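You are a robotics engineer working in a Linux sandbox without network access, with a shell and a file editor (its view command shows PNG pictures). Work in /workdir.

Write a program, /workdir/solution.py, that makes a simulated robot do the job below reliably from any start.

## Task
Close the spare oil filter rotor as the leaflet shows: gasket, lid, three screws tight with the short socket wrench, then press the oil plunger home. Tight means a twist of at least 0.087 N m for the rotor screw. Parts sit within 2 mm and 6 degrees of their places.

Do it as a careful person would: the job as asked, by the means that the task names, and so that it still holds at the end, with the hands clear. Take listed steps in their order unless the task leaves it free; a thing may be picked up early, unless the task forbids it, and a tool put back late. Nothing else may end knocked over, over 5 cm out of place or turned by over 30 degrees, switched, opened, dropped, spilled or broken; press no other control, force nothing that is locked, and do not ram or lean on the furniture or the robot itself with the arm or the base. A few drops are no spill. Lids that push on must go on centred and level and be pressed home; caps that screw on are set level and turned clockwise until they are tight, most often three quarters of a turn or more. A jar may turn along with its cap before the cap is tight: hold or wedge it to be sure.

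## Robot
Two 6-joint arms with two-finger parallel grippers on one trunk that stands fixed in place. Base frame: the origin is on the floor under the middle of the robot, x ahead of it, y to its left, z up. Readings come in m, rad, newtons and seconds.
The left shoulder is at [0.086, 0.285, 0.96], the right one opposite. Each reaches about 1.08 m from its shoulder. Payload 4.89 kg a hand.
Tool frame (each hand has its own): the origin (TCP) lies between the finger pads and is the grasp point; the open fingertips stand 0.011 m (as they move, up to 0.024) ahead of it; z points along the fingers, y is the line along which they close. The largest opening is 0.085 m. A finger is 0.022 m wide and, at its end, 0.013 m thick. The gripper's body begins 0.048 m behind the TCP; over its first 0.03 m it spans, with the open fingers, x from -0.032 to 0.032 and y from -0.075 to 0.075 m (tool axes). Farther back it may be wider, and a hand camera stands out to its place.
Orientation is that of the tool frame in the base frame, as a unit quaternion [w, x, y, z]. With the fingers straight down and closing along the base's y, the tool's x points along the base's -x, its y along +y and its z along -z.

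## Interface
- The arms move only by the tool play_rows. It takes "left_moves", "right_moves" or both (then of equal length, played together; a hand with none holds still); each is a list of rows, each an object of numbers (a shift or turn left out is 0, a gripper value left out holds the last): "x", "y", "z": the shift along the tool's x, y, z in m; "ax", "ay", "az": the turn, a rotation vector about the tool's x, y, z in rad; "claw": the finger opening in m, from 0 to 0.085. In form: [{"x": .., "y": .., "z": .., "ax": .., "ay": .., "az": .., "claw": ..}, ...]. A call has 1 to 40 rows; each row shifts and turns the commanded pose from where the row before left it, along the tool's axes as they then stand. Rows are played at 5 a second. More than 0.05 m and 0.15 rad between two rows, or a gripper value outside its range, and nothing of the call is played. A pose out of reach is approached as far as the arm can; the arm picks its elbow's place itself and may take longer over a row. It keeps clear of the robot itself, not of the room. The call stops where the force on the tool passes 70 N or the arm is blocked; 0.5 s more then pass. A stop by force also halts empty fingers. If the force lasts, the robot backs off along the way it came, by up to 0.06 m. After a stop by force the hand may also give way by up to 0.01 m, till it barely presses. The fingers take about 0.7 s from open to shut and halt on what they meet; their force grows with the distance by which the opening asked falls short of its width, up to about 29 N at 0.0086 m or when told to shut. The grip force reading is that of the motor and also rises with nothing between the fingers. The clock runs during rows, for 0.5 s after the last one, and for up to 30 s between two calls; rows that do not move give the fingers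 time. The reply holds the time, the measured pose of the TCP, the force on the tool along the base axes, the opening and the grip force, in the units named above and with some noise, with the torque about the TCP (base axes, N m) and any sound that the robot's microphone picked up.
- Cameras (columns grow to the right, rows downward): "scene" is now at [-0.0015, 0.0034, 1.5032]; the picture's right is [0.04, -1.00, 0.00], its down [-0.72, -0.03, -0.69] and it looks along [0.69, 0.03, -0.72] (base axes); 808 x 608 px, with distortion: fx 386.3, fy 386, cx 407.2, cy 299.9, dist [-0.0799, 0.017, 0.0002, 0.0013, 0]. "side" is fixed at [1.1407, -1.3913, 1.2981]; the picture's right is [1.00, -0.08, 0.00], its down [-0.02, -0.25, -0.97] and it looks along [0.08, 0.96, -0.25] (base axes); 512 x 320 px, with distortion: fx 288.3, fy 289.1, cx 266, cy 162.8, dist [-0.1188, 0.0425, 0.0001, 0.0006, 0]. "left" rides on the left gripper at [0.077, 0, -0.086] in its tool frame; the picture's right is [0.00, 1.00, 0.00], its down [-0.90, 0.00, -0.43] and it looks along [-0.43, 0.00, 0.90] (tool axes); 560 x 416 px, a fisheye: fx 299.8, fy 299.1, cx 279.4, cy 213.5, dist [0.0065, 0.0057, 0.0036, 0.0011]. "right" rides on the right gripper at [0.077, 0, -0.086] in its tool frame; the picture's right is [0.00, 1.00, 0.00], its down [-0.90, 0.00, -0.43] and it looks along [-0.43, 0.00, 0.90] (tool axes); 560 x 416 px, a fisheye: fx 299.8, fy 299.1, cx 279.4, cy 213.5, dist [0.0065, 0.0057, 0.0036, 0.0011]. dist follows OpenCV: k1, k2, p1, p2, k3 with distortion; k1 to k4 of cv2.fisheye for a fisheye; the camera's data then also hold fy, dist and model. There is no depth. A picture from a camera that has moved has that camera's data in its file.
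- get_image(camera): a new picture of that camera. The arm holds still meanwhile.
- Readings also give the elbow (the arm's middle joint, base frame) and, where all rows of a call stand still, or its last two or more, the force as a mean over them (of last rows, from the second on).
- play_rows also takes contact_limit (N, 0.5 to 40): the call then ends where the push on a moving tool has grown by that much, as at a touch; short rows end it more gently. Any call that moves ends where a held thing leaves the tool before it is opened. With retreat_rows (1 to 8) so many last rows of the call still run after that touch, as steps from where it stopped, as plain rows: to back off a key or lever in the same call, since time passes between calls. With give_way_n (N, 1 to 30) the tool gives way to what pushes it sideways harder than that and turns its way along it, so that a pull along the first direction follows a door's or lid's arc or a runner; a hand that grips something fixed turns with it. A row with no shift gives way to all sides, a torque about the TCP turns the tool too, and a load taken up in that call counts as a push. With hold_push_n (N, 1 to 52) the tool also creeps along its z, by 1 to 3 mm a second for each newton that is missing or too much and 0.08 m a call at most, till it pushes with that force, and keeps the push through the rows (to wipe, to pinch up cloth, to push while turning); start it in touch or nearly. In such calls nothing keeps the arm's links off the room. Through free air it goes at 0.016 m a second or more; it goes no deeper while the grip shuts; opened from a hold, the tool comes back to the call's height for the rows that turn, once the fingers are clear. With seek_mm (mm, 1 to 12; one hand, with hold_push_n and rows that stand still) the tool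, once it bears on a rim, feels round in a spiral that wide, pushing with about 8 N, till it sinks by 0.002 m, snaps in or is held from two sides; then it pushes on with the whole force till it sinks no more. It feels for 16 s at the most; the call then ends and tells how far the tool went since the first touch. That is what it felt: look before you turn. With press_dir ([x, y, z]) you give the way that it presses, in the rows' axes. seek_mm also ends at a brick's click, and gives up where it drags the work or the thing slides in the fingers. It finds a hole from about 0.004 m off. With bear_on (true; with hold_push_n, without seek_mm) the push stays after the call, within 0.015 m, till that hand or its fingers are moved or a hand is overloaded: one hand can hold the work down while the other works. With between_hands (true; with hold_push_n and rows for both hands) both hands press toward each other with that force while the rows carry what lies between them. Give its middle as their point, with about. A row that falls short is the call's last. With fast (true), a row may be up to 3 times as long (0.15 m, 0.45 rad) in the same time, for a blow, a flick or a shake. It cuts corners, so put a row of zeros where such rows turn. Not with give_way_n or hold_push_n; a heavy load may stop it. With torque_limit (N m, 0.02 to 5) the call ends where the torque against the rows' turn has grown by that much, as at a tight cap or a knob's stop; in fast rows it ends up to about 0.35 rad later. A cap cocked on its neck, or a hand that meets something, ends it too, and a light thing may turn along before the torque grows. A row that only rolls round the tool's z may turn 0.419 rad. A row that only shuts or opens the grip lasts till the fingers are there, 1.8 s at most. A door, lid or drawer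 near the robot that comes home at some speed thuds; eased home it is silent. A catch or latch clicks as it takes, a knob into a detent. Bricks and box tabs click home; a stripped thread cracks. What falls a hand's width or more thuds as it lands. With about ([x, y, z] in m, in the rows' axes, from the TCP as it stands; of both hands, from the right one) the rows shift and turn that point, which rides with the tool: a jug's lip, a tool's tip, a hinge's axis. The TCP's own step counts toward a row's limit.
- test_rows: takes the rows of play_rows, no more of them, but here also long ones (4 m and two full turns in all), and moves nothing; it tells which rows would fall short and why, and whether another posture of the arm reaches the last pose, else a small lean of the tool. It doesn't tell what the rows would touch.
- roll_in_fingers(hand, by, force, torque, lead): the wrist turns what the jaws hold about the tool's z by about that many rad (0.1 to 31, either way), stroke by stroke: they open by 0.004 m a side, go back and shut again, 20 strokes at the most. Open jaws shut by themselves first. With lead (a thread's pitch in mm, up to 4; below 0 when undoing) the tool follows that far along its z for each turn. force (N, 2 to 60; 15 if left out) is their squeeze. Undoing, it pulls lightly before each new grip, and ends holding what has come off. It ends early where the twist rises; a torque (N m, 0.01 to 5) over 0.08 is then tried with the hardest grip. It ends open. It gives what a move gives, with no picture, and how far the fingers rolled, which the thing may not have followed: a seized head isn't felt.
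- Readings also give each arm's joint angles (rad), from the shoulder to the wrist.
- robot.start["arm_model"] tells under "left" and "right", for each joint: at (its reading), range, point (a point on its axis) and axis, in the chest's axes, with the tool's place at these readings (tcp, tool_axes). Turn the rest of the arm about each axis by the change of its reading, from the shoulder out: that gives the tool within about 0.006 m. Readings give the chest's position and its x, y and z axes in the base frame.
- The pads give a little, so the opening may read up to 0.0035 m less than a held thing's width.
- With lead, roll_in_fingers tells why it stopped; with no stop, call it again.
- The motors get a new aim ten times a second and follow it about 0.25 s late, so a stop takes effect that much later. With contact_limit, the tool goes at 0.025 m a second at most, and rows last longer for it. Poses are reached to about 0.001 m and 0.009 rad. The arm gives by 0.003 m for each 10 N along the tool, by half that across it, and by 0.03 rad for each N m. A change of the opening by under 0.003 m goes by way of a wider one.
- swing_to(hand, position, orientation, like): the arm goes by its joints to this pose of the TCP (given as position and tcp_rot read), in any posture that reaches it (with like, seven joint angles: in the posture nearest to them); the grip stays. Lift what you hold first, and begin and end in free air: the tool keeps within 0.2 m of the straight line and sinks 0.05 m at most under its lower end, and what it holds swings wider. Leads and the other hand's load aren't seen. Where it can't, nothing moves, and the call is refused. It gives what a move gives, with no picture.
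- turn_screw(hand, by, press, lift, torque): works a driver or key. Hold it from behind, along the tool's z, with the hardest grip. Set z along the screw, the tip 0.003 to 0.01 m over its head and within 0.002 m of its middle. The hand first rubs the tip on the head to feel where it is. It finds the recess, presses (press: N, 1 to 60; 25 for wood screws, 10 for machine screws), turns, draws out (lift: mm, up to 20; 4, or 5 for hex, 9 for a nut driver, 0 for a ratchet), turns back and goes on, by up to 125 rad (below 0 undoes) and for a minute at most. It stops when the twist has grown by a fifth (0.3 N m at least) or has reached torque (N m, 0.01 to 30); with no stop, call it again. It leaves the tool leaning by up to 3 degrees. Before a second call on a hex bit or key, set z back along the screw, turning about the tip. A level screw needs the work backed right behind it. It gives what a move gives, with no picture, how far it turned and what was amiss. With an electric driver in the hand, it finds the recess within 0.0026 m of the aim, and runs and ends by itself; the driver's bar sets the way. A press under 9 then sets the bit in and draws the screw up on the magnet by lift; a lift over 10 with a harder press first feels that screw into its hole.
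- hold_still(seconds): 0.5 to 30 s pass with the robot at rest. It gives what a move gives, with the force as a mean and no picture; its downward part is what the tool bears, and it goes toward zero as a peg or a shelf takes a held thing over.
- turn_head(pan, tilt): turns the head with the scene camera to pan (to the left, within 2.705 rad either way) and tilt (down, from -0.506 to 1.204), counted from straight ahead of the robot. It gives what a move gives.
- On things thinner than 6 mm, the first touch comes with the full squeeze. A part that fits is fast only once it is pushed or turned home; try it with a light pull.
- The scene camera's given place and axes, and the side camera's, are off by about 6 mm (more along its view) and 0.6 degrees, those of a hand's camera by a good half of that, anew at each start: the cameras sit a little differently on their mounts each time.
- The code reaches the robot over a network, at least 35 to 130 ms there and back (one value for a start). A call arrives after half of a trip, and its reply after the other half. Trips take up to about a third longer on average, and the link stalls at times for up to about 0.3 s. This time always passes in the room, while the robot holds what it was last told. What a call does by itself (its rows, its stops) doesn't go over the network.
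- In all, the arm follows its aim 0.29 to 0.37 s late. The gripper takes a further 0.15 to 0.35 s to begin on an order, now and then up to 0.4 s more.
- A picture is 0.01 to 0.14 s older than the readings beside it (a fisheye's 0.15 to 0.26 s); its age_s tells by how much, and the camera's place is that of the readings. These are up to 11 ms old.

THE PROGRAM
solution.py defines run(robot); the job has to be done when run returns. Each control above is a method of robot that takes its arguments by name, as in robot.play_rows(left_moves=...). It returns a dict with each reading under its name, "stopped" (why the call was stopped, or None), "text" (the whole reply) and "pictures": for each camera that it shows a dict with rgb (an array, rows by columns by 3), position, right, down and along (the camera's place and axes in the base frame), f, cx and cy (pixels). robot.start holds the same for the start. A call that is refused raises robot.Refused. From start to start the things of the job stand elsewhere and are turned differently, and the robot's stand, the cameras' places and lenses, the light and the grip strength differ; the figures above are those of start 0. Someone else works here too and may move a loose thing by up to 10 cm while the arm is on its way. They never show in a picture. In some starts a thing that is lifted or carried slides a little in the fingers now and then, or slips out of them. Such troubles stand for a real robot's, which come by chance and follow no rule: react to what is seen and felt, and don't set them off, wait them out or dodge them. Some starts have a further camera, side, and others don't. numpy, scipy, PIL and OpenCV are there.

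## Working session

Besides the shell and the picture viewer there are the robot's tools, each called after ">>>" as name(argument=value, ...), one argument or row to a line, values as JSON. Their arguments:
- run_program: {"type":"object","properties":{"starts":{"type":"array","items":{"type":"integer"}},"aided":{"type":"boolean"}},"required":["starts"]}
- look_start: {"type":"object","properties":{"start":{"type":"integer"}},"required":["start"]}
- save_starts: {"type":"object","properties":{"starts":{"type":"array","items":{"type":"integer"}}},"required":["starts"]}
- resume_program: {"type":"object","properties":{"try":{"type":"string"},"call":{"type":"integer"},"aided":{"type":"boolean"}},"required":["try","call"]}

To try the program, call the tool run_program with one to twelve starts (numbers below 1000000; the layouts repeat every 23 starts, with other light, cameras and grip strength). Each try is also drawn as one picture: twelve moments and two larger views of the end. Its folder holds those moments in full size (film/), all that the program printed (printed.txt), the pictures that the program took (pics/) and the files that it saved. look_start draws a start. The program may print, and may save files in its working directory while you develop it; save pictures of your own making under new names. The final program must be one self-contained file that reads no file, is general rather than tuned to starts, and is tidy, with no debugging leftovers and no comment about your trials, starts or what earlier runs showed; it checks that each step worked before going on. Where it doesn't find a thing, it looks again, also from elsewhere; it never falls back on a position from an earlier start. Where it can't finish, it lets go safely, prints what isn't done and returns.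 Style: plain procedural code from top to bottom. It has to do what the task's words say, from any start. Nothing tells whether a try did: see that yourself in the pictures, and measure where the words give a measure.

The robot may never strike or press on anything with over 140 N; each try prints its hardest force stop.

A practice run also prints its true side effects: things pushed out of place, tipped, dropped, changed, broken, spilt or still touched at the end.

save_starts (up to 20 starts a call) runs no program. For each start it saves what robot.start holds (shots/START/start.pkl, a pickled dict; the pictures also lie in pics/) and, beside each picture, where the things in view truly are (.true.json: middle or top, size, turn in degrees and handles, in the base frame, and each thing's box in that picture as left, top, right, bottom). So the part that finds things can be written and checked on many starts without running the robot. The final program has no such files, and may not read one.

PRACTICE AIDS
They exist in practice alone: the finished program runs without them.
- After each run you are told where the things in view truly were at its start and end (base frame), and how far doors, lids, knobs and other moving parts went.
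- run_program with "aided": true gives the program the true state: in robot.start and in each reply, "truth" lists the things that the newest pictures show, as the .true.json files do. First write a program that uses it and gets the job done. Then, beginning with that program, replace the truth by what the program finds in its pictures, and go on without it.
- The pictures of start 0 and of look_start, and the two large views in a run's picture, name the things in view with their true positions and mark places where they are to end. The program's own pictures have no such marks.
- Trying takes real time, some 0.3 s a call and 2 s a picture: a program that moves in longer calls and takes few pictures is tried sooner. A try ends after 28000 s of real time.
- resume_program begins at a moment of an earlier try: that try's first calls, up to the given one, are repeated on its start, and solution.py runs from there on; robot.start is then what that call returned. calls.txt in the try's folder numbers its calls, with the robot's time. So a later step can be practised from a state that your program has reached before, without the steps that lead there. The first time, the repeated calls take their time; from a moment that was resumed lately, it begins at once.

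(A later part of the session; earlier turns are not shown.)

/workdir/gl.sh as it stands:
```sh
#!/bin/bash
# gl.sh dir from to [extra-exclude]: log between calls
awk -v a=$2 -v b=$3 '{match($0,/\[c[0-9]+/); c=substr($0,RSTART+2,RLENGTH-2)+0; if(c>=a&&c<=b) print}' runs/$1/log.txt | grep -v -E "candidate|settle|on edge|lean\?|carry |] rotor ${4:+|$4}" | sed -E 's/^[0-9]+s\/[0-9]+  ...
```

>>> run_program(
  starts=[200,201,202,203,204,205,206,207,208,209,210,211],
  aided=true,
)

```text
start 200: the program ran to its end; ended at 1621 s after 849 calls; force stops 0; side effects: none; picture: runs/043_start200/film.png
truly, at the start (base frame, m): rotor gasket middle [0.725, 0.28, 0.753], turned -65.0 degrees; rotor lid middle [0.832, 0.26, 0.752], turned -173.0 degrees; rotor screw middle [0.705, 0.112, 0.748], turned -72.0 degrees; rotor screw middle [0.739, -0.144, 0.748], turned 92.0 degrees; oil plunger middle [0.847, 0.178, 0.751], turned 48.0 degrees; short socket wrench middle [0.85, -0.08, 0.807], turned 0.0 degrees
truly, at the end (base frame, m): rotor gasket middle [0.785, 0.12, 0.793], turned -89.0 degrees; rotor lid middle [0.785, 0.119, 0.8], turned 30.0 degrees; rotor screw middle [0.771, 0.144, 0.8], turned 91.0 degrees; rotor screw middle [0.813, 0.12, 0.8], turned -104.0 degrees; rotor screw middle [0.771, 0.096, 0.8], turned -135.0 degrees; oil plunger middle [0.785, 0.119, 0.813], turned -116.0 degrees; wing nut middle [0.785, -0.47, 0.851], turned -90.0 degrees; air cleaner cover middle [0.785, -0.47, 0.814], turned -90.0 degrees; clogged air filter middle [0.84, -0.305, 0.775], turned -90.0 degrees; red scrap tray middle [0.785, -0.655, 0.756], turned -90.0 degrees; air cleaner leaflet middle [1.026, -0.47, 0.873], turned -90.0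 degrees; short socket wrench middle [0.85, -0.079, 0.807], turned 1.0 degrees
The rotor is closed.
6 snags

start 201: the program ran to its end; ended at 639 s after 363 calls; force stops 0; side effects: none; picture: runs/043_start201/film.png
truly, at the start (base frame, m): rotor gasket middle [0.675, 0.13, 0.753], turned -65.0 degrees; rotor lid middle [0.635, 0.011, 0.752], turned 126.0 degrees; rotor screw middle [0.747, -0.171, 0.748], turned 34.0 degrees; rotor screw middle [0.721, -0.243, 0.748], turned 24.0 degrees; rotor screw middle [0.821, -0.036, 0.748], turned -37.0 degrees; oil plunger middle [0.651, -0.076, 0.751], turned -85.0 degrees; short socket wrench middle [0.8, -0.23, 0.807], turned 0.0 degrees; clogged air filter middle [0.79, -0.455, 0.775], turned -90.0 degrees; wing nut middle [0.735, -0.62, 0.851], turned -90.0 degrees; air cleaner cover middle [0.735, -0.62, 0.814], turned -90.0 degrees
truly, at the end (base frame, m): rotor gasket middle [0.735, -0.029, 0.793], turned 31.0 degrees; rotor lid middle [0.735, -0.029, 0.8], turned 150.0 degrees; rotor screw middle [0.721, -0.005, 0.8], turned 138.0 degrees; rotor screw middle [0.721, -0.054, 0.8], turned 121.0 degrees; rotor screw middle [0.763, -0.03, 0.8], turned -45.0 degrees; oil plunger middle [0.735, -0.029, 0.813], turned -85.0 degrees; wing nut middle [0.735, -0.62, 0.851], turned -90.0 degrees; clogged air filter middle [0.79, -0.455, 0.775], turned -90.0 degrees; air cleaner cover middle [0.735, -0.62, 0.814], turned -90.0 degrees; short socket wrench middle [0.801, -0.23, 0.807], turned 2.0 degrees; air cleaner leaflet middle [0.976, -0.62, 0.873], turned -90.0 degrees
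The rotor is closed.
3 snags

start 202: the program ran to its end; ended at 816 s after 444 calls; force stops 0; side effects: none; picture: runs/043_start202/film.png
truly, at the start (base frame, m): rotor gasket middle [0.725, 0.18, 0.753], turned -65.0 degrees; rotor lid middle [0.83, 0.171, 0.752], turned -90.0 degrees; rotor screw middle [0.692, -0.248, 0.748], turned -49.0 degrees; rotor screw middle [0.69, -0.171, 0.748], turned -36.0 degrees; oil plunger middle [0.683, 0.067, 0.751], turned 111.0 degrees; short socket wrench middle [0.85, -0.18, 0.807], turned 0.0 degrees
truly, at the end (base frame, m): rotor gasket middle [0.785, 0.02, 0.793], turned 32.0 degrees; rotor lid middle [0.786, 0.019, 0.8], turned -90.0 degrees; rotor screw middle [0.813, 0.02, 0.8], turned 73.0 degrees; rotor screw middle [0.771, -0.004, 0.8], turned 0.0 degrees; rotor screw middle [0.771, 0.044, 0.8], turned 152.0 degrees; oil plunger middle [0.786, 0.019, 0.813], turned -180.0 degrees; wing nut middle [0.785, -0.57, 0.851], turned -90.0 degrees; air cleaner cover middle [0.785, -0.57, 0.814], turned -90.0 degrees; clogged air filter middle [0.84, -0.405, 0.775], turned -90.0 degrees; short socket wrench middle [0.85, -0.18, 0.807], turned 1.0 degrees
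The rotor is closed.
3 snags

start 203: the program ran to its end; ended at 1701 s after 973 calls; force stops 0; side effects: none; picture: runs/043_start203/film.png
truly, at the start (base frame, m): rotor gasket middle [0.675, 0.23, 0.753], turned -65.0 degrees; rotor lid middle [0.8, 0.324, 0.752], turned 37.0 degrees; rotor screw middle [0.644, -0.195, 0.748], turned -86.0 degrees; rotor screw middle [0.78, 0.191, 0.748], turned 146.0 degrees; rotor screw middle [0.663, -0.003, 0.748], turned 119.0 degrees; oil plunger middle [0.643, 0.1, 0.751], turned -96.0 degrees; short socket wrench middle [0.8, -0.13, 0.807], turned 0.0 degrees; clogged air filter middle [0.79, -0.355, 0.775], turned -90.0 degrees; wing nut middle [0.735, -0.52, 0.851], turned -90.0 degrees
truly, at the end (base frame, m): rotor gasket middle [0.74, -0.042, 0.741], turned -59.0 degrees; rotor lid middle [0.8, 0.324, 0.752], turned 37.0 degrees; rotor screw middle [0.644, -0.195, 0.748], turned -86.0 degrees; rotor screw middle [0.78, 0.191, 0.748], turned 146.0 degrees; rotor screw middle [0.663, -0.003, 0.748], turned 119.0 degrees; oil plunger middle [0.643, 0.1, 0.751], turned -96.0 degrees; short socket wrench middle [0.8, -0.13, 0.807], turned 0.0 degrees; oil filter leaflet middle [0.965, 0.055, 0.873], turned -91.0 degrees; clogged air filter middle [0.79, -0.355, 0.775], turned -90.0 degrees
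QUIT time
8 snags

start 204: the program ran to its end; ended at 1702 s after 1052 calls; force stops 0; side effects: none; picture: runs/043_start204/film.png
truly, at the start (base frame, m): rotor gasket middle [0.675, 0.13, 0.753], turned -65.0 degrees; rotor lid middle [0.635, 0.013, 0.752], turned 150.0 degrees; rotor screw middle [0.752, 0.064, 0.748], turned 169.0 degrees; rotor screw middle [0.73, -0.357, 0.748], turned -121.0 degrees; oil plunger middle [0.744, -0.177, 0.751], turned 5.0 degrees; short socket wrench middle [0.8, -0.23, 0.807], turned 0.0 degrees; clogged air filter middle [0.79, -0.455, 0.775], turned -90.0 degrees; wing nut middle [0.735, -0.62, 0.851], turned -90.0 degrees; air cleaner cover middle [0.735, -0.62, 0.814], turned -90.0 degrees
truly, at the end (base frame, m): rotor gasket middle [0.789, 0.114, 0.741], turned 47.0 degrees; rotor lid middle [0.635, 0.013, 0.752], turned 150.0 degrees; rotor screw middle [0.806, -0.151, 0.748], turned 72.0 degrees; rotor screw middle [0.752, 0.064, 0.748], turned 169.0 degrees; rotor screw middle [0.73, -0.357, 0.748], turned -121.0 degrees; oil plunger middle [0.744, -0.177, 0.751], turned 5.0 degrees; oil filter leaflet middle [0.948, -0.022, 0.873], turned -85.0 degrees; wing nut middle [0.735, -0.62, 0.851], turned -90.0 degrees; clogged air filter middle [0.79, -0.455, 0.775], turned -90.0 degrees; air cleaner cover middle [0.735, -0.62, 0.814], turned -90.0 degrees; short socket wrench middle [0.8, -0.23, 0.807], turned 0.0 degrees; air cleaner leaflet middle [0.976, -0.62, 0.873], turned -90.0 degrees
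QUIT time
13 snags

start 205: the program ran to its end; ended at 1621 s after 812 calls; force stops 0; side effects: none; picture: runs/043_start205/film.png
truly, at the start (base frame, m): rotor gasket middle [0.675, 0.18, 0.753], turned -65.0 degrees; rotor lid middle [0.794, 0.183, 0.752], turned -16.0 degrees; rotor screw middle [0.715, -0.072, 0.748], turned 178.0 degrees; rotor screw middle [0.823, -0.256, 0.748], turned 135.0 degrees; oil plunger middle [0.817, -0.09, 0.751], turned -126.0 degrees; wing nut middle [0.735, -0.57, 0.851], turned -90.0 degrees; clogged air filter middle [0.79, -0.405, 0.775], turned -90.0 degrees; short socket wrench middle [0.8, -0.18, 0.807], turned 0.0 degrees; air cleaner cover middle [0.735, -0.57, 0.814], turned -90.0 degrees
truly, at the end (base frame, m): rotor gasket middle [0.735, 0.02, 0.793], turned 30.0 degrees; rotor lid middle [0.735, 0.021, 0.8], turned 30.0 degrees; rotor screw middle [0.721, 0.044, 0.8], turned -59.0 degrees; rotor screw middle [0.763, 0.02, 0.8], turned -166.0 degrees; rotor screw middle [0.721, -0.004, 0.8], turned 179.0 degrees; oil plunger middle [0.735, 0.021, 0.813], turned -161.0 degrees; wing nut middle [0.735, -0.57, 0.851], turned -90.0 degrees; air cleaner cover middle [0.735, -0.57, 0.814], turned -90.0 degrees; clogged air filter middle [0.79, -0.405, 0.775], turned -90.0 degrees; short socket wrench middle [0.8, -0.18, 0.807], turned 6.0 degrees; air cleaner leaflet middle [0.976, -0.57, 0.873], turned -90.0 degrees; red scrap tray middle [0.735, -0.755, 0.756], turned -90.0 degrees
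The rotor is closed.
9 snags

start 206: the program ran to its end; ended at 1700 s after 932 calls; force stops 0; side effects: none; picture: runs/043_start206/film.png
truly, at the start (base frame, m): rotor gasket middle [0.675, 0.08, 0.753], turned -65.0 degrees; rotor lid middle [0.795, 0.156, 0.752], turned -167.0 degrees; rotor screw middle [0.623, -0.083, 0.748], turned 29.0 degrees; rotor screw middle [0.752, -0.209, 0.748], turned -142.0 degrees; rotor screw middle [0.769, -0.382, 0.748], turned -166.0 degrees; oil plunger middle [0.647, -0.359, 0.751], turned 21.0 degrees; short socket wrench middle [0.8, -0.28, 0.807], turned 0.0 degrees; clogged air filter middle [0.79, -0.505, 0.775], turned -90.0 degrees; wing nut middle [0.735, -0.67, 0.851], turned -90.0 degrees; air cleaner cover middle [0.735, -0.67, 0.814], turned -90.0 degrees
truly, at the end (base frame, m): rotor gasket middle [0.735, -0.081, 0.793], turned -92.0 degrees; rotor lid middle [0.734, -0.081, 0.8], turned 150.0 degrees; rotor screw middle [0.665, 0.092, 0.745], turned -87.0 degrees; rotor screw middle [0.721, -0.056, 0.8], turned -120.0 degrees; rotor screw middle [0.763, -0.08, 0.8], turned -16.0 degrees; oil plunger middle [0.647, -0.359, 0.751], turned 21.0 degrees; short socket wrench middle [0.8, -0.28, 0.807], turned 0.0 degrees; clogged air filter middle [0.79, -0.505, 0.775], turned -90.0 degrees; wing nut middle [0.735, -0.67, 0.851], turned -90.0 degrees; air cleaner cover middle [0.735, -0.67, 0.814], turned -90.0 degrees; flip-flop middle [1.264, 0.189, 0.744], turned 12.0 degrees; oil filter leaflet middle [0.976, -0.08, 0.873], turned -90.0 degrees
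QUIT time
8 snags

start 207: the program ran to its end; ended at 480 s after 281 calls; force stops 0; side effects: none; picture: runs/043_start207/film.png
truly, at the start (base frame, m): rotor gasket middle [0.675, 0.23, 0.753], turned -65.0 degrees; rotor lid middle [0.83, 0.254, 0.752], turned -74.0 degrees; rotor screw middle [0.613, 0.144, 0.748], turned -158.0 degrees; rotor screw middle [0.764, -0.12, 0.748], turned 34.0 degrees; rotor screw middle [0.627, 0.026, 0.748], turned 7.0 degrees; oil plunger middle [0.747, -0.076, 0.751], turned -95.0 degrees; short socket wrench middle [0.8, -0.13, 0.807], turned 0.0 degrees; clogged air filter middle [0.79, -0.355, 0.775], turned -90.0 degrees
truly, at the end (base frame, m): rotor gasket middle [0.782, 0.205, 0.741], turned 30.0 degrees; rotor lid middle [0.782, 0.205, 0.752], turned -91.0 degrees; rotor screw middle [0.613, 0.144, 0.748], turned -158.0 degrees; rotor screw middle [0.764, -0.12, 0.748], turned 34.0 degrees; rotor screw middle [0.627, 0.026, 0.748], turned 7.0 degrees; oil plunger middle [0.747, -0.076, 0.751], turned -95.0 degrees; wing nut middle [0.735, -0.52, 0.851], turned -90.0 degrees; short socket wrench middle [0.8, -0.13, 0.807], turned 0.0 degrees; air cleaner cover middle [0.735, -0.52, 0.814], turned -90.0 degrees; oil filter leaflet middle [0.957, -0.039, 0.873], turned -94.0 degrees; clogged air filter middle [0.79, -0.355, 0.775], turned -90.0 degrees; red scrap tray middle [0.735, -0.705, 0.756], turned -90.0 degrees; air cleaner leaflet middle [0.976, -0.52, 0.873], turned -90.0 degrees
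QUIT lost gasket
6 snags

start 208: the program ran to its end; ended at 1702 s after 1051 calls; force stops 0; side effects: none; picture: runs/043_start208/film.png
truly, at the start (base frame, m): rotor gasket middle [0.725, 0.23, 0.753], turned -65.0 degrees; rotor lid middle [0.837, 0.197, 0.752], turned 107.0 degrees; rotor screw middle [0.722, -0.229, 0.748], turned -81.0 degrees; oil plunger middle [0.802, -0.216, 0.751], turned -108.0 degrees; short socket wrench middle [0.85, -0.13, 0.807], turned 0.0 degrees
truly, at the end (base frame, m): rotor gasket middle [0.79, 0.28, 0.741], turned -61.0 degrees; rotor lid middle [0.837, 0.197, 0.752], turned 107.0 degrees; rotor screw middle [0.722, -0.229, 0.748], turned -81.0 degrees; rotor screw middle [0.674, 0.038, 0.748], turned 143.0 degrees; rotor screw middle [0.674, 0.155, 0.748], turned -30.0 degrees; oil plunger middle [0.802, -0.216, 0.751], turned -108.0 degrees; clogged air filter middle [0.84, -0.355, 0.775], turned -90.0 degrees; wing nut middle [0.785, -0.52, 0.851], turned -90.0 degrees; air cleaner cover middle [0.785, -0.52, 0.814], turned -90.0 degrees; short socket wrench middle [0.85, -0.13, 0.807], turned 0.0 degrees; oil filter leaflet middle [1.026, 0.07, 0.873], turned -90.0 degrees; air cleaner leaflet middle [1.026, -0.52, 0.873], turned -90.0 degrees; red scrap tray middle [0.785, -0.705, 0.756], turned -90.0 degrees
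QUIT time
15 snags

start 209: the program ran to its end; ended at 1700 s after 973 calls; force stops 3, the hardest at 80 N; side effects: none; picture: runs/043_start209/film.png
truly, at the start (base frame, m): rotor gasket middle [0.675, 0.23, 0.753], turned -65.0 degrees; rotor lid middle [0.804, 0.284, 0.752], turned -92.0 degrees; rotor screw middle [0.672, 0.149, 0.748], turned -121.0 degrees; rotor screw middle [0.764, -0.13, 0.748], turned -147.0 degrees; oil plunger middle [0.717, -0.072, 0.751], turned 164.0 degrees; short socket wrench middle [0.8, -0.13, 0.807], turned 0.0 degrees; clogged air filter middle [0.79, -0.355, 0.775], turned -90.0 degrees; wing nut middle [0.735, -0.52, 0.851], turned -90.0 degrees; oil filter leaflet middle [0.973, -0.012, 0.873], turned -89.0 degrees; air cleaner cover middle [0.735, -0.52, 0.814], turned -90.0 degrees
truly, at the end (base frame, m): rotor gasket middle [0.735, 0.07, 0.793], turned 150.0 degrees; rotor lid middle [0.735, 0.07, 0.8], turned -89.0 degrees; rotor screw middle [0.763, 0.07, 0.8], turned -75.0 degrees; rotor screw middle [0.721, 0.046, 0.8], turned 44.0 degrees; rotor screw middle [0.767, -0.129, 0.745], turned -112.0 degrees; oil plunger middle [0.717, -0.072, 0.751], turned 164.0 degrees; oil filter leaflet middle [0.973, -0.012, 0.873], turned -89.0 degrees; short socket wrench middle [0.8, -0.13, 0.807], turned 0.0 degrees; wing nut middle [0.735, -0.52, 0.851], turned -90.0 degrees; air cleaner cover middle [0.735, -0.52, 0.814], turned -90.0 degrees; clogged air filter middle [0.79, -0.355, 0.775], turned -90.0 degrees; red scrap tray middle [0.735, -0.705, 0.756], turned -90.0 degrees; air cleaner leaflet middle [0.976, -0.52, 0.873], turned -90.0 degrees
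QUIT time
8 snags

start 210: the program ran to its end; ended at 822 s after 449 calls; force stops 0; side effects: none; picture: runs/043_start210/film.png
truly, at the start (base frame, m): rotor gasket middle [0.675, 0.13, 0.753], turned -65.0 degrees; rotor lid middle [0.801, 0.117, 0.752], turned -84.0 degrees; rotor screw middle [0.731, -0.11, 0.748], turned 94.0 degrees; oil plunger middle [0.651, -0.025, 0.751], turned 24.0 degrees; short socket wrench middle [0.8, -0.23, 0.807], turned 0.0 degrees; clogged air filter middle [0.79, -0.455, 0.775], turned -90.0 degrees
truly, at the end (base frame, m): rotor gasket middle [0.736, -0.03, 0.793], turned 29.0 degrees; rotor lid middle [0.735, -0.029, 0.8], turned -90.0 degrees; rotor screw middle [0.763, -0.03, 0.8], turned -146.0 degrees; rotor screw middle [0.721, -0.006, 0.8], turned 121.0 degrees; rotor screw middle [0.721, -0.054, 0.8], turned -59.0 degrees; oil plunger middle [0.735, -0.029, 0.813], turned 24.0 degrees; wing nut middle [0.735, -0.62, 0.851], turned -90.0 degrees; clogged air filter middle [0.79, -0.455, 0.775], turned -90.0 degrees; air cleaner cover middle [0.735, -0.62, 0.814], turned -90.0 degrees; short socket wrench middle [0.8, -0.23, 0.807], turned 0.0 degrees; air cleaner leaflet middle [0.976, -0.62, 0.873], turned -90.0 degrees
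The rotor is closed.
4 snags

start 211: the program ran to its end; ended at 1417 s after 832 calls; force stops 0; side effects: none; picture: runs/043_start211/film.png
truly, at the start (base frame, m): rotor gasket middle [0.675, 0.23, 0.753], turned -65.0 degrees; rotor lid middle [0.827, 0.225, 0.752], turned -158.0 degrees; rotor screw middle [0.811, -0.014, 0.748], turned 24.0 degrees; rotor screw middle [0.638, 0.053, 0.748], turned -15.0 degrees; rotor screw middle [0.615, -0.197, 0.748], turned 36.0 degrees; oil plunger middle [0.759, -0.05, 0.751], turned 111.0 degrees; clogged air filter middle [0.79, -0.355, 0.775], turned -90.0 degrees; wing nut middle [0.735, -0.52, 0.851], turned -90.0 degrees; short socket wrench middle [0.8, -0.13, 0.807], turned 0.0 degrees; air cleaner cover middle [0.735, -0.52, 0.814], turned -90.0 degrees; oil filter leaflet middle [0.95, -0.066, 0.873], turned -94.0 degrees
truly, at the end (base frame, m): rotor gasket middle [0.767, 0.173, 0.741], turned 149.0 degrees; rotor lid middle [0.827, 0.225, 0.752], turned -158.0 degrees; rotor screw middle [0.811, -0.014, 0.748], turned 24.0 degrees; rotor screw middle [0.638, 0.053, 0.748], turned -15.0 degrees; rotor screw middle [0.615, -0.197, 0.748], turned 36.0 degrees; oil plunger middle [0.759, -0.05, 0.751], turned 111.0 degrees; wing nut middle [0.735, -0.52, 0.851], turned -90.0 degrees; air cleaner cover middle [0.735, -0.52, 0.814], turned -90.0 degrees; clogged air filter middle [0.79, -0.355, 0.775], turned -90.0 degrees; short socket wrench middle [0.8, -0.13, 0.807], turned 0.0 degrees; red scrap tray middle [0.735, -0.705, 0.756], turned -90.0 degrees; air cleaner leaflet middle [0.976, -0.52, 0.873], turned -90.0 degrees
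Not done: laying the gasket, fitting the lid, setting the screws in, tightening the screws, putting the wrench back, pressing the plunger home
17 snags
```

```bash
cd /workdir; grep -l CRASH runs/043*/log.txt; ./gl.sh 043_start203 49 420 "stop |check |still_there" | head -90
```

```text
[c49 p21] done study_bench
[c49 p21] plan gasket left fit room 9.9 tool [0.08,1.0,0.0] [0.0,0.0,-1.0]
[c57 p22] shut gasket 73.8 [-0.16,0.21,-0.6]
[c57 p22] INJECT flat
[c61 p22] stop row 18 (left hand): touch
[c63 p22] set aside gasket [0.746,-0.042,0.74]
[c72 p25] search gasket [0.7475,-0.0403,0.74] [0.0,0.0,1.0] 0.5676 False
[c72 p25] SNAG fit_gasket the gasket is out of reach 
[c86 p28] search gasket [0.7475,-0.0402,0.74] [0.0,0.0,1.0] 0.5646 False
[c86 p28] plan gasket right fit room 2.9 tool [-0.24,-0.97,0.0] [0.0,0.0,-1.0]
[c96 p29] stop row 7 (right hand): the held thing left the tool
[c96 p29] SNAG fit_gasket stopped in row 7 (right hand): the held thing left the tool
[c110 p32] search gasket [0.7462,-0.04,0.74] [0.0,0.0,1.0] 0.5711 False
[c110 p32] plan gasket right fit room 2.9 tool [-0.24,-0.97,0.0] [0.0,0.0,-1.0]
[c119 p33] shut gasket 70.6 [-1.11,-0.61,-2.29]
[c130 p36] search gasket [0.7458,-0.0399,0.74] [0.0,0.0,1.0] 0.5668 False
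[c130 p36] plan gasket right fit room 2.9 tool [-0.24,-0.97,0.0] [0.0,0.0,-1.0]
[c138 p37] shut gasket 71.4 [0.06,-0.62,-2.2]
[c139 p37] stop row 3 (right hand): the held thing left the tool
[c139 p37] SNAG fit_gasket stopped in row 3 (right hand): the held thing left the tool
[c154 p40] search gasket [0.7437,-0.04,0.74] [0.0,0.0,1.0] 0.5694 False
[c154 p40] plan gasket right fit room 2.7 tool [0.01,-1.0,0.0] [0.0,0.0,-1.0]
[c164 p41] shut gasket 70.7 [0.25,0.13,-2.3]
[c175 p44] search gasket [0.7417,-0.0404,0.74] [0.0,0.0,1.0] 0.5508 False
[c175 p44] plan gasket right fit room -1.2 tool [-0.96,-0.26,0.0] [0.0,0.0,-1.0]
[c187 p45] shut gasket 71.7 [0.03,2.73,-9.19]
[c191 p45] INJECT gasket at [0.7337,0.0709,0.8439] row 1 of 4 opening 0.0
[c191 p45] SNAG fit_gasket injected slip 
[c215 p51] search gasket [0.7415,-0.0403,0.74] [0.0,0.0,1.0] 0.569 False
[c215 p51] plan gasket right fit room -1.3 tool [-0.96,-0.26,0.0] [0.0,0.0,-1.0]
[c220 p52] stop row 12 (right hand): touch
[c220 p52] blocked gasket [-0.41,-0.85,4.3]
[c280 p75] search gasket [0.7414,-0.0402,0.74] [0.0,0.0,1.0] 0.5702 False
[c280 p75] plan gasket left fit room -1.7 tool [-0.87,0.49,0.0] [0.0,0.0,-1.0]
[c288 p76] shut gasket 70.7 [-0.39,-0.11,-2.2]
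[c349 p99] search gasket [0.7421,-0.0402,0.74] [0.0,0.0,1.0] 0.572 False
[c349 p99] plan gasket right fit room -1.3 tool [-0.96,-0.26,0.0] [0.0,0.0,-1.0]
[c354 p100] stop row 11 (right hand): touch
[c354 p100] blocked gasket [2.15,1.8,5.9]
[c414 p123] search gasket [0.7422,-0.0401,0.74] [0.0,0.0,1.0] 0.5673 False
[c414 p123] plan gasket right fit room 1.1 tool [0.01,-1.0,0.0] [0.0,0.0,-1.0]
```

```bash
cd /workdir; for s in 204 208 211; do echo == $s; ./gl.sh 043_start$s 49 420 "stop |check |still_there|search" | head -32; done; cat src/x_e7.py
```

```text
== 204
[c49 p21] done study_bench
[c49 p21] plan gasket left fit room 10.8 tool [0.08,1.0,0.0] [0.0,0.0,-1.0]
[c58 p22] shut gasket 73.7 [-0.34,0.42,-0.3]
[c62 p22] INJECT gasket at [0.7002,0.0639,0.84] row 2 of 12 opening 0.0
[c62 p22] SNAG fit_gasket injected slip 
[c77 p25] plan gasket left fit room 5.2 tool [-0.22,0.98,-0.0] [0.0,0.0,-1.0]
[c84 p26] shut gasket 73.5 [0.23,0.23,-0.07]
[c88 p26] INJECT gasket at [0.7292,-0.0298,0.8397] row 7 of 10 opening 0.0001
[c88 p26] SNAG fit_gasket injected slip 
[c153 p49] plan gasket left set aside room 6.9 tool [-0.56,0.83,-0.0] [0.0,0.0,-1.0]
[c161 p50] shut gasket 73.5 [1.16,-0.27,0.19]
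[c161 p50] plan gasket left set aside room 13.6 tool [-0.63,0.78,-0.0] [-0.19,-0.15,-0.97]
[c161 p50] plan gasket left set aside room 33.8 tool [-0.93,0.36,-0.0] [-0.09,-0.23,-0.97]
[c161 p50] plan gasket left set aside room 20.3 tool [-1.0,0.01,-0.0] [0.0,0.25,-0.97]
[c161 p50] plan gasket left set aside room 33.6 tool [-0.87,-0.49,-0.0] [-0.12,0.21,-0.97]
[c161 p50] plan gasket left set aside room 21.4 tool [-0.44,-0.9,-0.0] [-0.0,0.0,-1.0]
[c161 p50] plan gasket left set aside room 13.8 tool [-0.15,0.99,0.0] [0.24,0.04,-0.97]
[c161 p50] plan gasket left set aside room 18.7 tool [-0.63,0.78,0.0] [0.19,0.15,-0.97]
[c161 p50] plan gasket left set aside room 20.3 tool [-0.93,0.36,0.0] [0.09,0.23,-0.97]
[c161 p50] plan gasket left set aside room 33.8 tool [-1.0,0.01,0.0] [-0.0,-0.25,-0.97]
[c161 p50] plan gasket left set aside room 30.8 tool [-0.87,-0.49,0.0] [0.12,-0.21,-0.97]
[c161 p50] plan gasket left set aside room 16.3 tool [-0.51,-0.86,0.0] [0.21,-0.13,-0.97]
[c161 p50] plan gasket left set aside room 18.7 tool [-0.07,1.0,-0.0] [0.0,0.0,-1.0]
[c167 p50] set aside gasket [0.7666,0.1397,0.7752]
[c176 p53] plan gasket left fit room 14.9 tool [-1.0,0.04,0.0] [0.0,0.0,-1.0]
[c186 p54] shut gasket 70.5 [-0.8,-0.22,-2.4]
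[c197 p57] plan gasket left fit room 12.5 tool [-0.89,-0.46,0.0] [0.0,0.0,-1.0]
[c206 p58] shut gasket 71.6 [-0.57,-0.09,-1.8]
[c207 p58] stop row 3 (left hand): the held thing left the tool
[c207 p58] SNAG fit_gasket stopped in row 3 (left hand): the held thing left the tool
[c222 p61] plan gasket left fit room 12.7 tool [-0.89,-0.46,0.0] [0.0,0.0,-1.0]
[c230 p62] shut gasket 71.3 [-0.04,-0.35,-2.2]
== 208
[c49 p21] done study_bench
[c49 p21] plan gasket left fit room 10.6 tool [-0.09,-1.0,0.0] [0.0,0.0,-1.0]
[c56 p22] shut gasket 74.2 [-0.01,0.35,-0.5]
[c56 p22] INJECT flat
[c56 p22] plan gasket left fit room 16.2 tool [-0.97,0.26,0.0] [0.0,0.0,-1.0]
[c56 p22] plan gasket left fit room 16.2 tool [-0.97,0.26,0.0] [0.0,0.0,-1.0]
[c56 p22] plan gasket left fit room 16.2 tool [-0.97,0.26,0.0] [0.0,0.0,-1.0]
[c56 p22] plan gasket left fit room 16.2 tool [-0.97,0.26,0.0] [0.0,0.0,-1.0]
[c56 p22] plan gasket left fit room 16.2 tool [-0.97,0.26,0.0] [0.0,0.0,-1.0]
[c56 p22] plan gasket left fit room 16.2 tool [-0.97,0.26,0.0] [0.0,0.0,-1.0]
[c56 p22] plan gasket left fit room 16.2 tool [-0.97,0.26,0.0] [0.0,0.0,-1.0]
[c56 p22] plan gasket left fit room 16.2 tool [-0.97,0.26,0.0] [0.0,0.0,-1.0]
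[c56 p22] plan gasket left fit room 16.2 tool [-0.97,0.26,0.0] [0.0,0.0,-1.0]
[c56 p22] plan gasket left fit room 16.2 tool [-0.97,0.26,0.0] [0.0,0.0,-1.0]
[c56 p22] plan gasket left fit room 16.2 tool [-0.97,0.26,0.0] [0.0,0.0,-1.0]
[c56 p22] plan gasket left fit room 16.2 tool [-0.97,0.26,0.0] [0.0,0.0,-1.0]
[c58 p22] stop row 5 (left hand): the held thing left the tool
[c58 p22] SNAG fit_gasket stopped in row 5 (left hand): the held thing left the tool
[c73 p25] plan gasket left fit room 14.8 tool [-0.96,0.29,0.0] [0.0,0.0,-1.0]
[c82 p26] shut gasket 71.2 [0.13,-0.03,-2.2]
[c83 p26] stop row 3 (left hand): the held thing left the tool
[c83 p26] SNAG fit_gasket stopped in row 3 (left hand): the held thing left the tool
[c98 p29] plan gasket left fit room 14.6 tool [-0.96,0.29,0.0] [0.0,0.0,-1.0]
[c109 p30] shut gasket 70.4 [-0.69,-0.32,-2.3]
[c120 p33] plan gasket left fit room 14.3 tool [-0.96,0.29,0.0] [0.0,0.0,-1.0]
[c131 p34] shut gasket 71.4 [0.03,0.88,-1.49]
[c132 p34] stop row 3 (left hand): the held thing left the tool
[c132 p34] SNAG fit_gasket stopped in row 3 (left hand): the held thing left the tool
[c147 p37] plan gasket left fit room 7.5 tool [-0.53,-0.85,0.0] [0.0,0.0,-1.0]
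[c156 p38] shut gasket 69.4 [0.04,-0.23,-2.5]
[c167 p41] plan gasket left fit room 15.3 tool [-0.96,0.29,0.0] [0.0,0.0,-1.0]
[c175 p42] shut gasket 71.1 [-1.18,-0.23,-2.3]
== 211
[c49 p21] done study_bench
[c49 p21] plan gasket left fit room 10.6 tool [0.08,1.0,0.0] [0.0,0.0,-1.0]
[c56 p22] shut gasket 73.9 [-0.44,0.05,-0.1]
[c56 p22] INJECT flat
[c56 p22] plan gasket left fit room 4.8 tool [-0.71,0.71,0.0] [0.0,0.0,-1.0]
[c56 p22] plan gasket left fit room 4.8 tool [-0.71,0.71,0.0] [0.0,0.0,-1.0]
[c56 p22] plan gasket left fit room 4.8 tool [-0.71,0.71,0.0] [0.0,0.0,-1.0]
[c56 p22] plan gasket left fit room 4.8 tool [-0.71,0.71,0.0] [0.0,0.0,-1.0]
[c56 p22] plan gasket left fit room 4.8 tool [-0.71,0.71,0.0] [0.0,0.0,-1.0]
[c56 p22] plan gasket left fit room 4.8 tool [-0.71,0.71,0.0] [0.0,0.0,-1.0]
[c56 p22] plan gasket left fit room 4.8 tool [-0.71,0.71,0.0] [0.0,0.0,-1.0]
[c56 p22] plan gasket left fit room 4.8 tool [-0.71,0.71,0.0] [0.0,0.0,-1.0]
[c56 p22] plan gasket left fit room 4.8 tool [-0.71,0.71,0.0] [0.0,0.0,-1.0]
[c56 p22] plan gasket left fit room 4.8 tool [-0.71,0.71,0.0] [0.0,0.0,-1.0]
[c56 p22] plan gasket left fit room 4.8 tool [-0.71,0.71,0.0] [0.0,0.0,-1.0]
[c56 p22] plan gasket left fit room 4.8 tool [-0.71,0.71,0.0] [0.0,0.0,-1.0]
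[c60 p22] stop row 18 (left hand): touch
[c62 p22] set aside gasket [0.748,0.174,0.74]
[c71 p25] plan gasket left fit room 4.6 tool [-0.71,-0.71,0.0] [0.0,0.0,-1.0]
[c79 p26] shut gasket 70.5 [-0.16,0.13,-2.2]
[c90 p29] plan gasket left fit room 4.4 tool [-0.26,0.97,0.0] [0.0,0.0,-1.0]
[c98 p30] shut gasket 71.5 [-0.49,-0.2,-1.7]
[c99 p30] stop row 1 (left hand): the held thing left the tool
[c99 p30] SNAG fit_gasket stopped in row 1 (left hand): the held thing left the tool
[c114 p33] plan gasket left fit room 3.2 tool [-0.25,0.97,0.0] [0.0,0.0,-1.0]
[c123 p34] shut gasket 71.6 [-0.71,-0.07,-1.9]
[c124 p34] stop row 3 (left hand): the held thing left the tool
[c124 p34] SNAG fit_gasket stopped in row 3 (left hand): the held thing left the tool
[c139 p37] plan gasket left fit room 1.8 tool [-0.25,0.97,0.0] [0.0,0.0,-1.0]
[c147 p38] shut gasket 71.4 [-0.38,0.08,-2.0]
[c148 p38] stop row 3 (left hand): the held thing left the tool
[c148 p38] SNAG fit_gasket stopped in row 3 (left hand): the held thing left the tool
def experiment(robot):
    restore(robot, '037_start45', 98, 146); hand = 'left'; state['held'] = {}
    state['parts'] = [p for p in state['parts'] if p['kind'] != 'gasket']; state['last seen']['gasket'] = np.array([0.693, -0.017, 0.748])
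    def prep(): set_aside(pick_up('gasket', []))
    attempt(prep, 6); c = search('gasket', state['last seen']['gasket'])['origin']; hand = nearest_hand(c)
    travel(hand, at_height(c, 0.80), attitude(0.08), claw=0.085)
    def truth():
        return [(t['centre'], t['tilt']) for t in DBG['truth'] if t['name'] == 'rotor gasket']
    F = lambda: np.array(state['now'][hand + '_wrist_force'])
    for name, band, pitch, push, wide, claw in (('a', 0, 0, 0, 0.079, 0.0712), ('b', 0, 0, 3, 0.079, 0.0705), ('c', 0, 0, 10, 0.079, 0.071), ('j', 1, 0, 0, 0.026, 0.017), ('k', 1, 0, 8, 0.026, 0.0165), ('d', 0, 0.35, 3, 0.079, 0.072),
                                  ('e', 1, 0, 3, 0.026, 0.018), ('f', 1, 0, 15, 0.026, 0.0), ('g', 1, 0.35, 5, 0.026, 0.016), ('h', 0, 0, 25, 0.079, 0.06), ('i', 0, 0.35, 12, 0.079, 0.066)):
        R = attitude(0.08)
        move(hand, at_height(c, 0.80), R, claw=0.085)
        c, _, fit = fit_disc([look(hand)], 'gasket', c, 0.012); note('gasket', c, fit, truth())
        R = attitude(0.08, pitch); width = 0.0195 if band else 0.074
        p = c + R[:, 1] * 0.02725 * band - R[:, 2] * fingertips(width)
        p = p + UP * (TABLE - lowest_tip(p, R, wide))
        if pitch: p = p + R[:, 0] * 0.009 * np.sign(R[2, 0])  * np.array([1, 1, 0])
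        move(hand, p + 0.012 * UP, R, claw=wide); settle(hand, p + 0.003 * UP, R)
        feel(hand, -0.006 * UP, 0.0005, 2.0); order('hold_still', seconds=1.0)
        note(name, 'touch', (lowest_tip(*pose(hand), opening(hand)) - TABLE) * 1e3, opening(hand) * 1e3, F())
        if push:
            play(hand, [{}] * 6, hold_push_n=push); note(name, 'pushed', (lowest_tip(*pose(hand), opening(hand)) - TABLE) * 1e3, F())
            try: play(hand, [{'claw': claw}] + [{}] * 6, hold_push_n=push)
            except Snag as s: note('snag', str(s)[:80])
        else:
            settle(hand, pose(hand)[0] + UP * (TABLE - 0.0001 - lowest_tip(*pose(hand), width)), R, tolerance=0.0002); order('play_rows', **{hand + '_moves': [{'claw': claw}]})
        note(name, 'shut', (lowest_tip(*pose(hand), opening(hand)) - TABLE) * 1e3, opening(hand) * 1e3, F(), state['now'][hand + '_grasp_force'])
        here, R = pose(hand)
        try: move(hand, here + 0.012 * UP, R)
        except Snag as s: note('snag', str(s)[:80])
        look(hand); note(name, 'lifted', opening(hand) * 1e3, str(truth()))
        try: move(hand, here + 0.001 * UP, R)
        except Snag as s: note('snag', str(s)[:80])
        order('play_rows', **{hand + '_moves': [{'claw': wide}]}); move(hand, here + 0.03 * UP, R)
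```

```bash
cd /workdir; for s in 200 201 202 205 206 207 209 210; do echo == $s; grep -E "shut gasket|INJECT (gasket|flat)|search gasket|done fit_gasket|SNAG fit_gasket" runs/043_start$s/log.txt | sed -E 's/^[0-9]+s\/[0-9]+ //; s/; the commanded.*//' | cut -c1-110 | head -24; done; ls runs | tail -30 | tr '\n' ' '; cat runs/041*/log.txt | cut -c1-160 | tail -30
```

```text
== 200
[c56 p22] shut gasket 74.0 [-0.42,0.43,-0.5]
[c60 p22] INJECT gasket at [0.7625,0.1873,0.8397] row 8 of 19 opening 0.0
[c60 p22] SNAG fit_gasket injected slip 
[c75 p25] search gasket [0.7561,0.2,0.752] [0.0,0.0,1.0] 0.5143 False
[c83 p26] shut gasket 73.1 [-0.06,-0.62,-0.1]
[c94 p28] done fit_gasket
== 201
[c59 p22] shut gasket 73.8 [-0.31,0.39,0.1]
[c62 p22] INJECT gasket at [0.6779,0.1289,0.8399] row 0 of 2 opening 0.0002
[c62 p22] SNAG fit_gasket injected slip 
[c77 p25] search gasket [0.6769,0.1301,0.752] [0.0,0.0,1.0] 0.571 False
[c88 p26] shut gasket 73.9 [-0.01,0.13,0.1]
[c103 p28] done fit_gasket
== 202
[c58 p22] shut gasket 73.8 [-0.01,-0.08,-0.4]
[c68 p24] done fit_gasket
== 205
[c56 p22] shut gasket 73.7 [0.31,0.05,0.3]
[c60 p22] INJECT gasket at [0.731,0.0354,0.8381] row 8 of 12 opening 0.0
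[c60 p22] SNAG fit_gasket injected slip 
[c84 p28] search gasket [0.7066,0.0911,0.746] [0.07,0.19,0.98] 0.4842 False
[c93 p29] shut gasket 73.6 [-0.04,0.51,0.4]
[c96 p29] INJECT gasket at [0.7177,0.0935,0.8377] row 0 of 2 opening 0.0002
[c96 p29] SNAG fit_gasket injected slip 
[c111 p32] search gasket [0.7066,0.0919,0.7478] [0.09,0.2,0.98] 0.4978 False
[c119 p33] shut gasket 73.5 [0.33,-0.16,0.82]
[c131 p35] done fit_gasket
== 206
[c128 p49] shut gasket 73.9 [-0.01,-0.01,-0.3]
[c131 p49] INJECT gasket at [0.6783,0.0808,0.8403] row 1 of 2 opening 0.0
[c131 p49] SNAG fit_gasket injected slip 
[c146 p52] search gasket [0.6723,0.0816,0.752] [0.0,0.0,1.0] 0.5392 False
[c154 p53] shut gasket 73.6 [-0.28,0.34,-0.3]
[c158 p53] INJECT gasket at [0.7309,-0.0675,0.8401] row 8 of 12 opening 0.0
[c158 p53] SNAG fit_gasket injected slip 
[c182 p59] search gasket [0.7141,-0.006,0.7448] [0.07,0.18,0.98] 0.5078 False
[c192 p60] shut gasket 74.1 [0.41,-0.44,0.41]
[c203 p62] done fit_gasket
== 207
[c56 p22] shut gasket 74.0 [0.18,-0.27,-0.4]
[c60 p22] INJECT gasket at [0.6941,0.1768,0.8406] row 1 of 12 opening 0.0
[c60 p22] SNAG fit_gasket injected slip 
[c75 p25] search gasket [0.6998,0.2005,0.7502] [0.32,0.01,0.95] 0.5383 False
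[c82 p26] shut gasket 18.8 [-0.45,0.01,-0.33]
[c86 p26] INJECT gasket at [0.7293,0.0603,0.8487] row 7 of 12 opening 0.0
[c86 p26] SNAG fit_gasket injected slip 
[c110 p32] search gasket [0.7147,0.1417,0.74] [0.0,0.0,1.0] 0.4994 False
[c110 p32] SNAG fit_gasket the gasket is out of reach 
[c124 p35] search gasket [0.7145,0.1415,0.74] [0.0,0.0,1.0] 0.4821 False
[c133 p36] shut gasket 73.8 [-0.94,0.1,-0.4]
[c134 p36] SNAG fit_gasket stopped in row 3 (left hand): the held thing left the tool
[c149 p39] search gasket [0.7137,0.1435,0.74] [0.0,0.0,1.0] 0.521 False
[c161 p40] shut gasket 73.8 [-0.64,0.93,-0.4]
[c176 p43] done fit_gasket
== 209
[c56 p22] shut gasket 73.8 [0.11,-0.08,-0.1]
[c68 p24] done fit_gasket
== 210
[c56 p22] shut gasket 74.4 [-0.0,0.69,-0.4]
[c59 p22] INJECT gasket at [0.6753,0.1306,0.8424] row 0 of 2 opening 0.0
[c59 p22] SNAG fit_gasket injected slip 
[c74 p25] search gasket [0.6775,0.1303,0.752] [0.0,0.0,1.0] 0.5753 False
[c82 p26] shut gasket 73.6 [0.03,-0.3,-0.6]
[c97 p28] done fit_gasket
037_start94 037_start95 038_start45 039_start45 040_start45 041_start45 042_start100 042_start101 042_start102 042_start103 042_start104 042_start105 042_start106 042_start107 042_start108 042_start109 042_start110 042_start111 043_start200 043_start201 043_start202 043_start203 043_start204 043_start205 043_start206 043_start207 043_start208 043_start209 043_start210 043_start211 551s/388 [c318 p27] f shut 0.9063 0.0 [-3.9,1.4,16.4] 29.3
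553s/389 [c319 p27] stopped stopped in row 2 (left hand): the held thing left the tool; the commanded pose is now the measured one
553s/389 [c319 p27] snag stopped in row 2 (left hand): the held thing left the tool; the commanded pose i
553s/391 [c320 p28] f lifted 0.0 [([0.769, 0.04, 0.741], 0)]
559s/399 [c325 p29] gasket [0.77,0.0403,0.74] 0.601 [([0.77, 0.04, 0.741], 0)]
564s/402 [c329 p29] settle 2 [-0.09,-0.69,-0.18] [-2.52,-0.06,2.36]
566s/405 [c330 p29] stopped stopped in row 9 (left hand): the force on the tool changed by as much as was asked; the commanded pose now li
568s/406 [c331 p29] g touch 0.0973 25.7 [-0.3,1.0,-0.1]
570s/408 [c332 p29] g pushed 0.0458 [-0.9,0.3,4.3]
577s/417 [c333 p29] g shut 0.1691 15.6 [-1.0,0.9,3.8] 0.0
578s/420 [c335 p30] g lifted 15.6 [([0.769, 0.04, 0.741], 0)]
584s/427 [c340 p31] gasket [0.7702,0.0407,0.74] 0.5979 [([0.769, 0.04, 0.741], 0)]
587s/430 [c342 p31] settle 0 [0.15,0.05,-0.3] [-2.08,1.92,-0.04]
590s/432 [c343 p31] stopped stopped in row 9 (left hand): the force on the tool changed by as much as was asked; the commanded pose now li
591s/434 [c344 p31] h touch -0.2662 78.9 [-0.3,-0.5,0.3]
594s/436 [c345 p31] h pushed -0.4264 [-6.1,0.4,25.1]
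597s/442 [c346 p31] h shut 0.9438 62.4 [-1.6,-3.9,31.3] 17.6
598s/444 [c347 p31] stopped stopped in row 2 (left hand): the held thing left the tool; the commanded pose is now the measured one
598s/444 [c347 p31] snag stopped in row 2 (left hand): the held thing left the tool; the commanded pose i
598s/446 [c348 p32] h lifted 61.8 [([0.769, 0.047, 0.741], 0)]
600s/448 [c349 p32] stopped stopped in row 2 (left hand): the held thing left the tool; the commanded pose is now the measured one
600s/448 [c349 p32] snag stopped in row 2 (left hand): the held thing left the tool; the commanded pose i
604s/454 [c353 p33] gasket [0.7705,0.047,0.74] 0.5938 [([0.77, 0.046, 0.741], 0)]
610s/459 [c358 p33] settle 3 [-0.22,-0.19,0.76] [-3.79,-0.11,-1.93]
613s/461 [c359 p33] stopped stopped in row 11 (left hand): the force on the tool changed by as much as was asked; the commanded pose now l
615s/462 [c360 p33] i touch -0.31 79.4 [-0.7,1.1,0.1]
617s/463 [c361 p33] i pushed -0.3936 [-5.5,0.0,11.0]
620s/468 [c362 p33] i shut -0.2044 72.2 [-3.3,-1.2,12.9] 22.3
621s/472 [c364 p34] i lifted 72.2 [([0.771, 0.047, 0.746], 0)]
625s/476 [c367 p34] end
```

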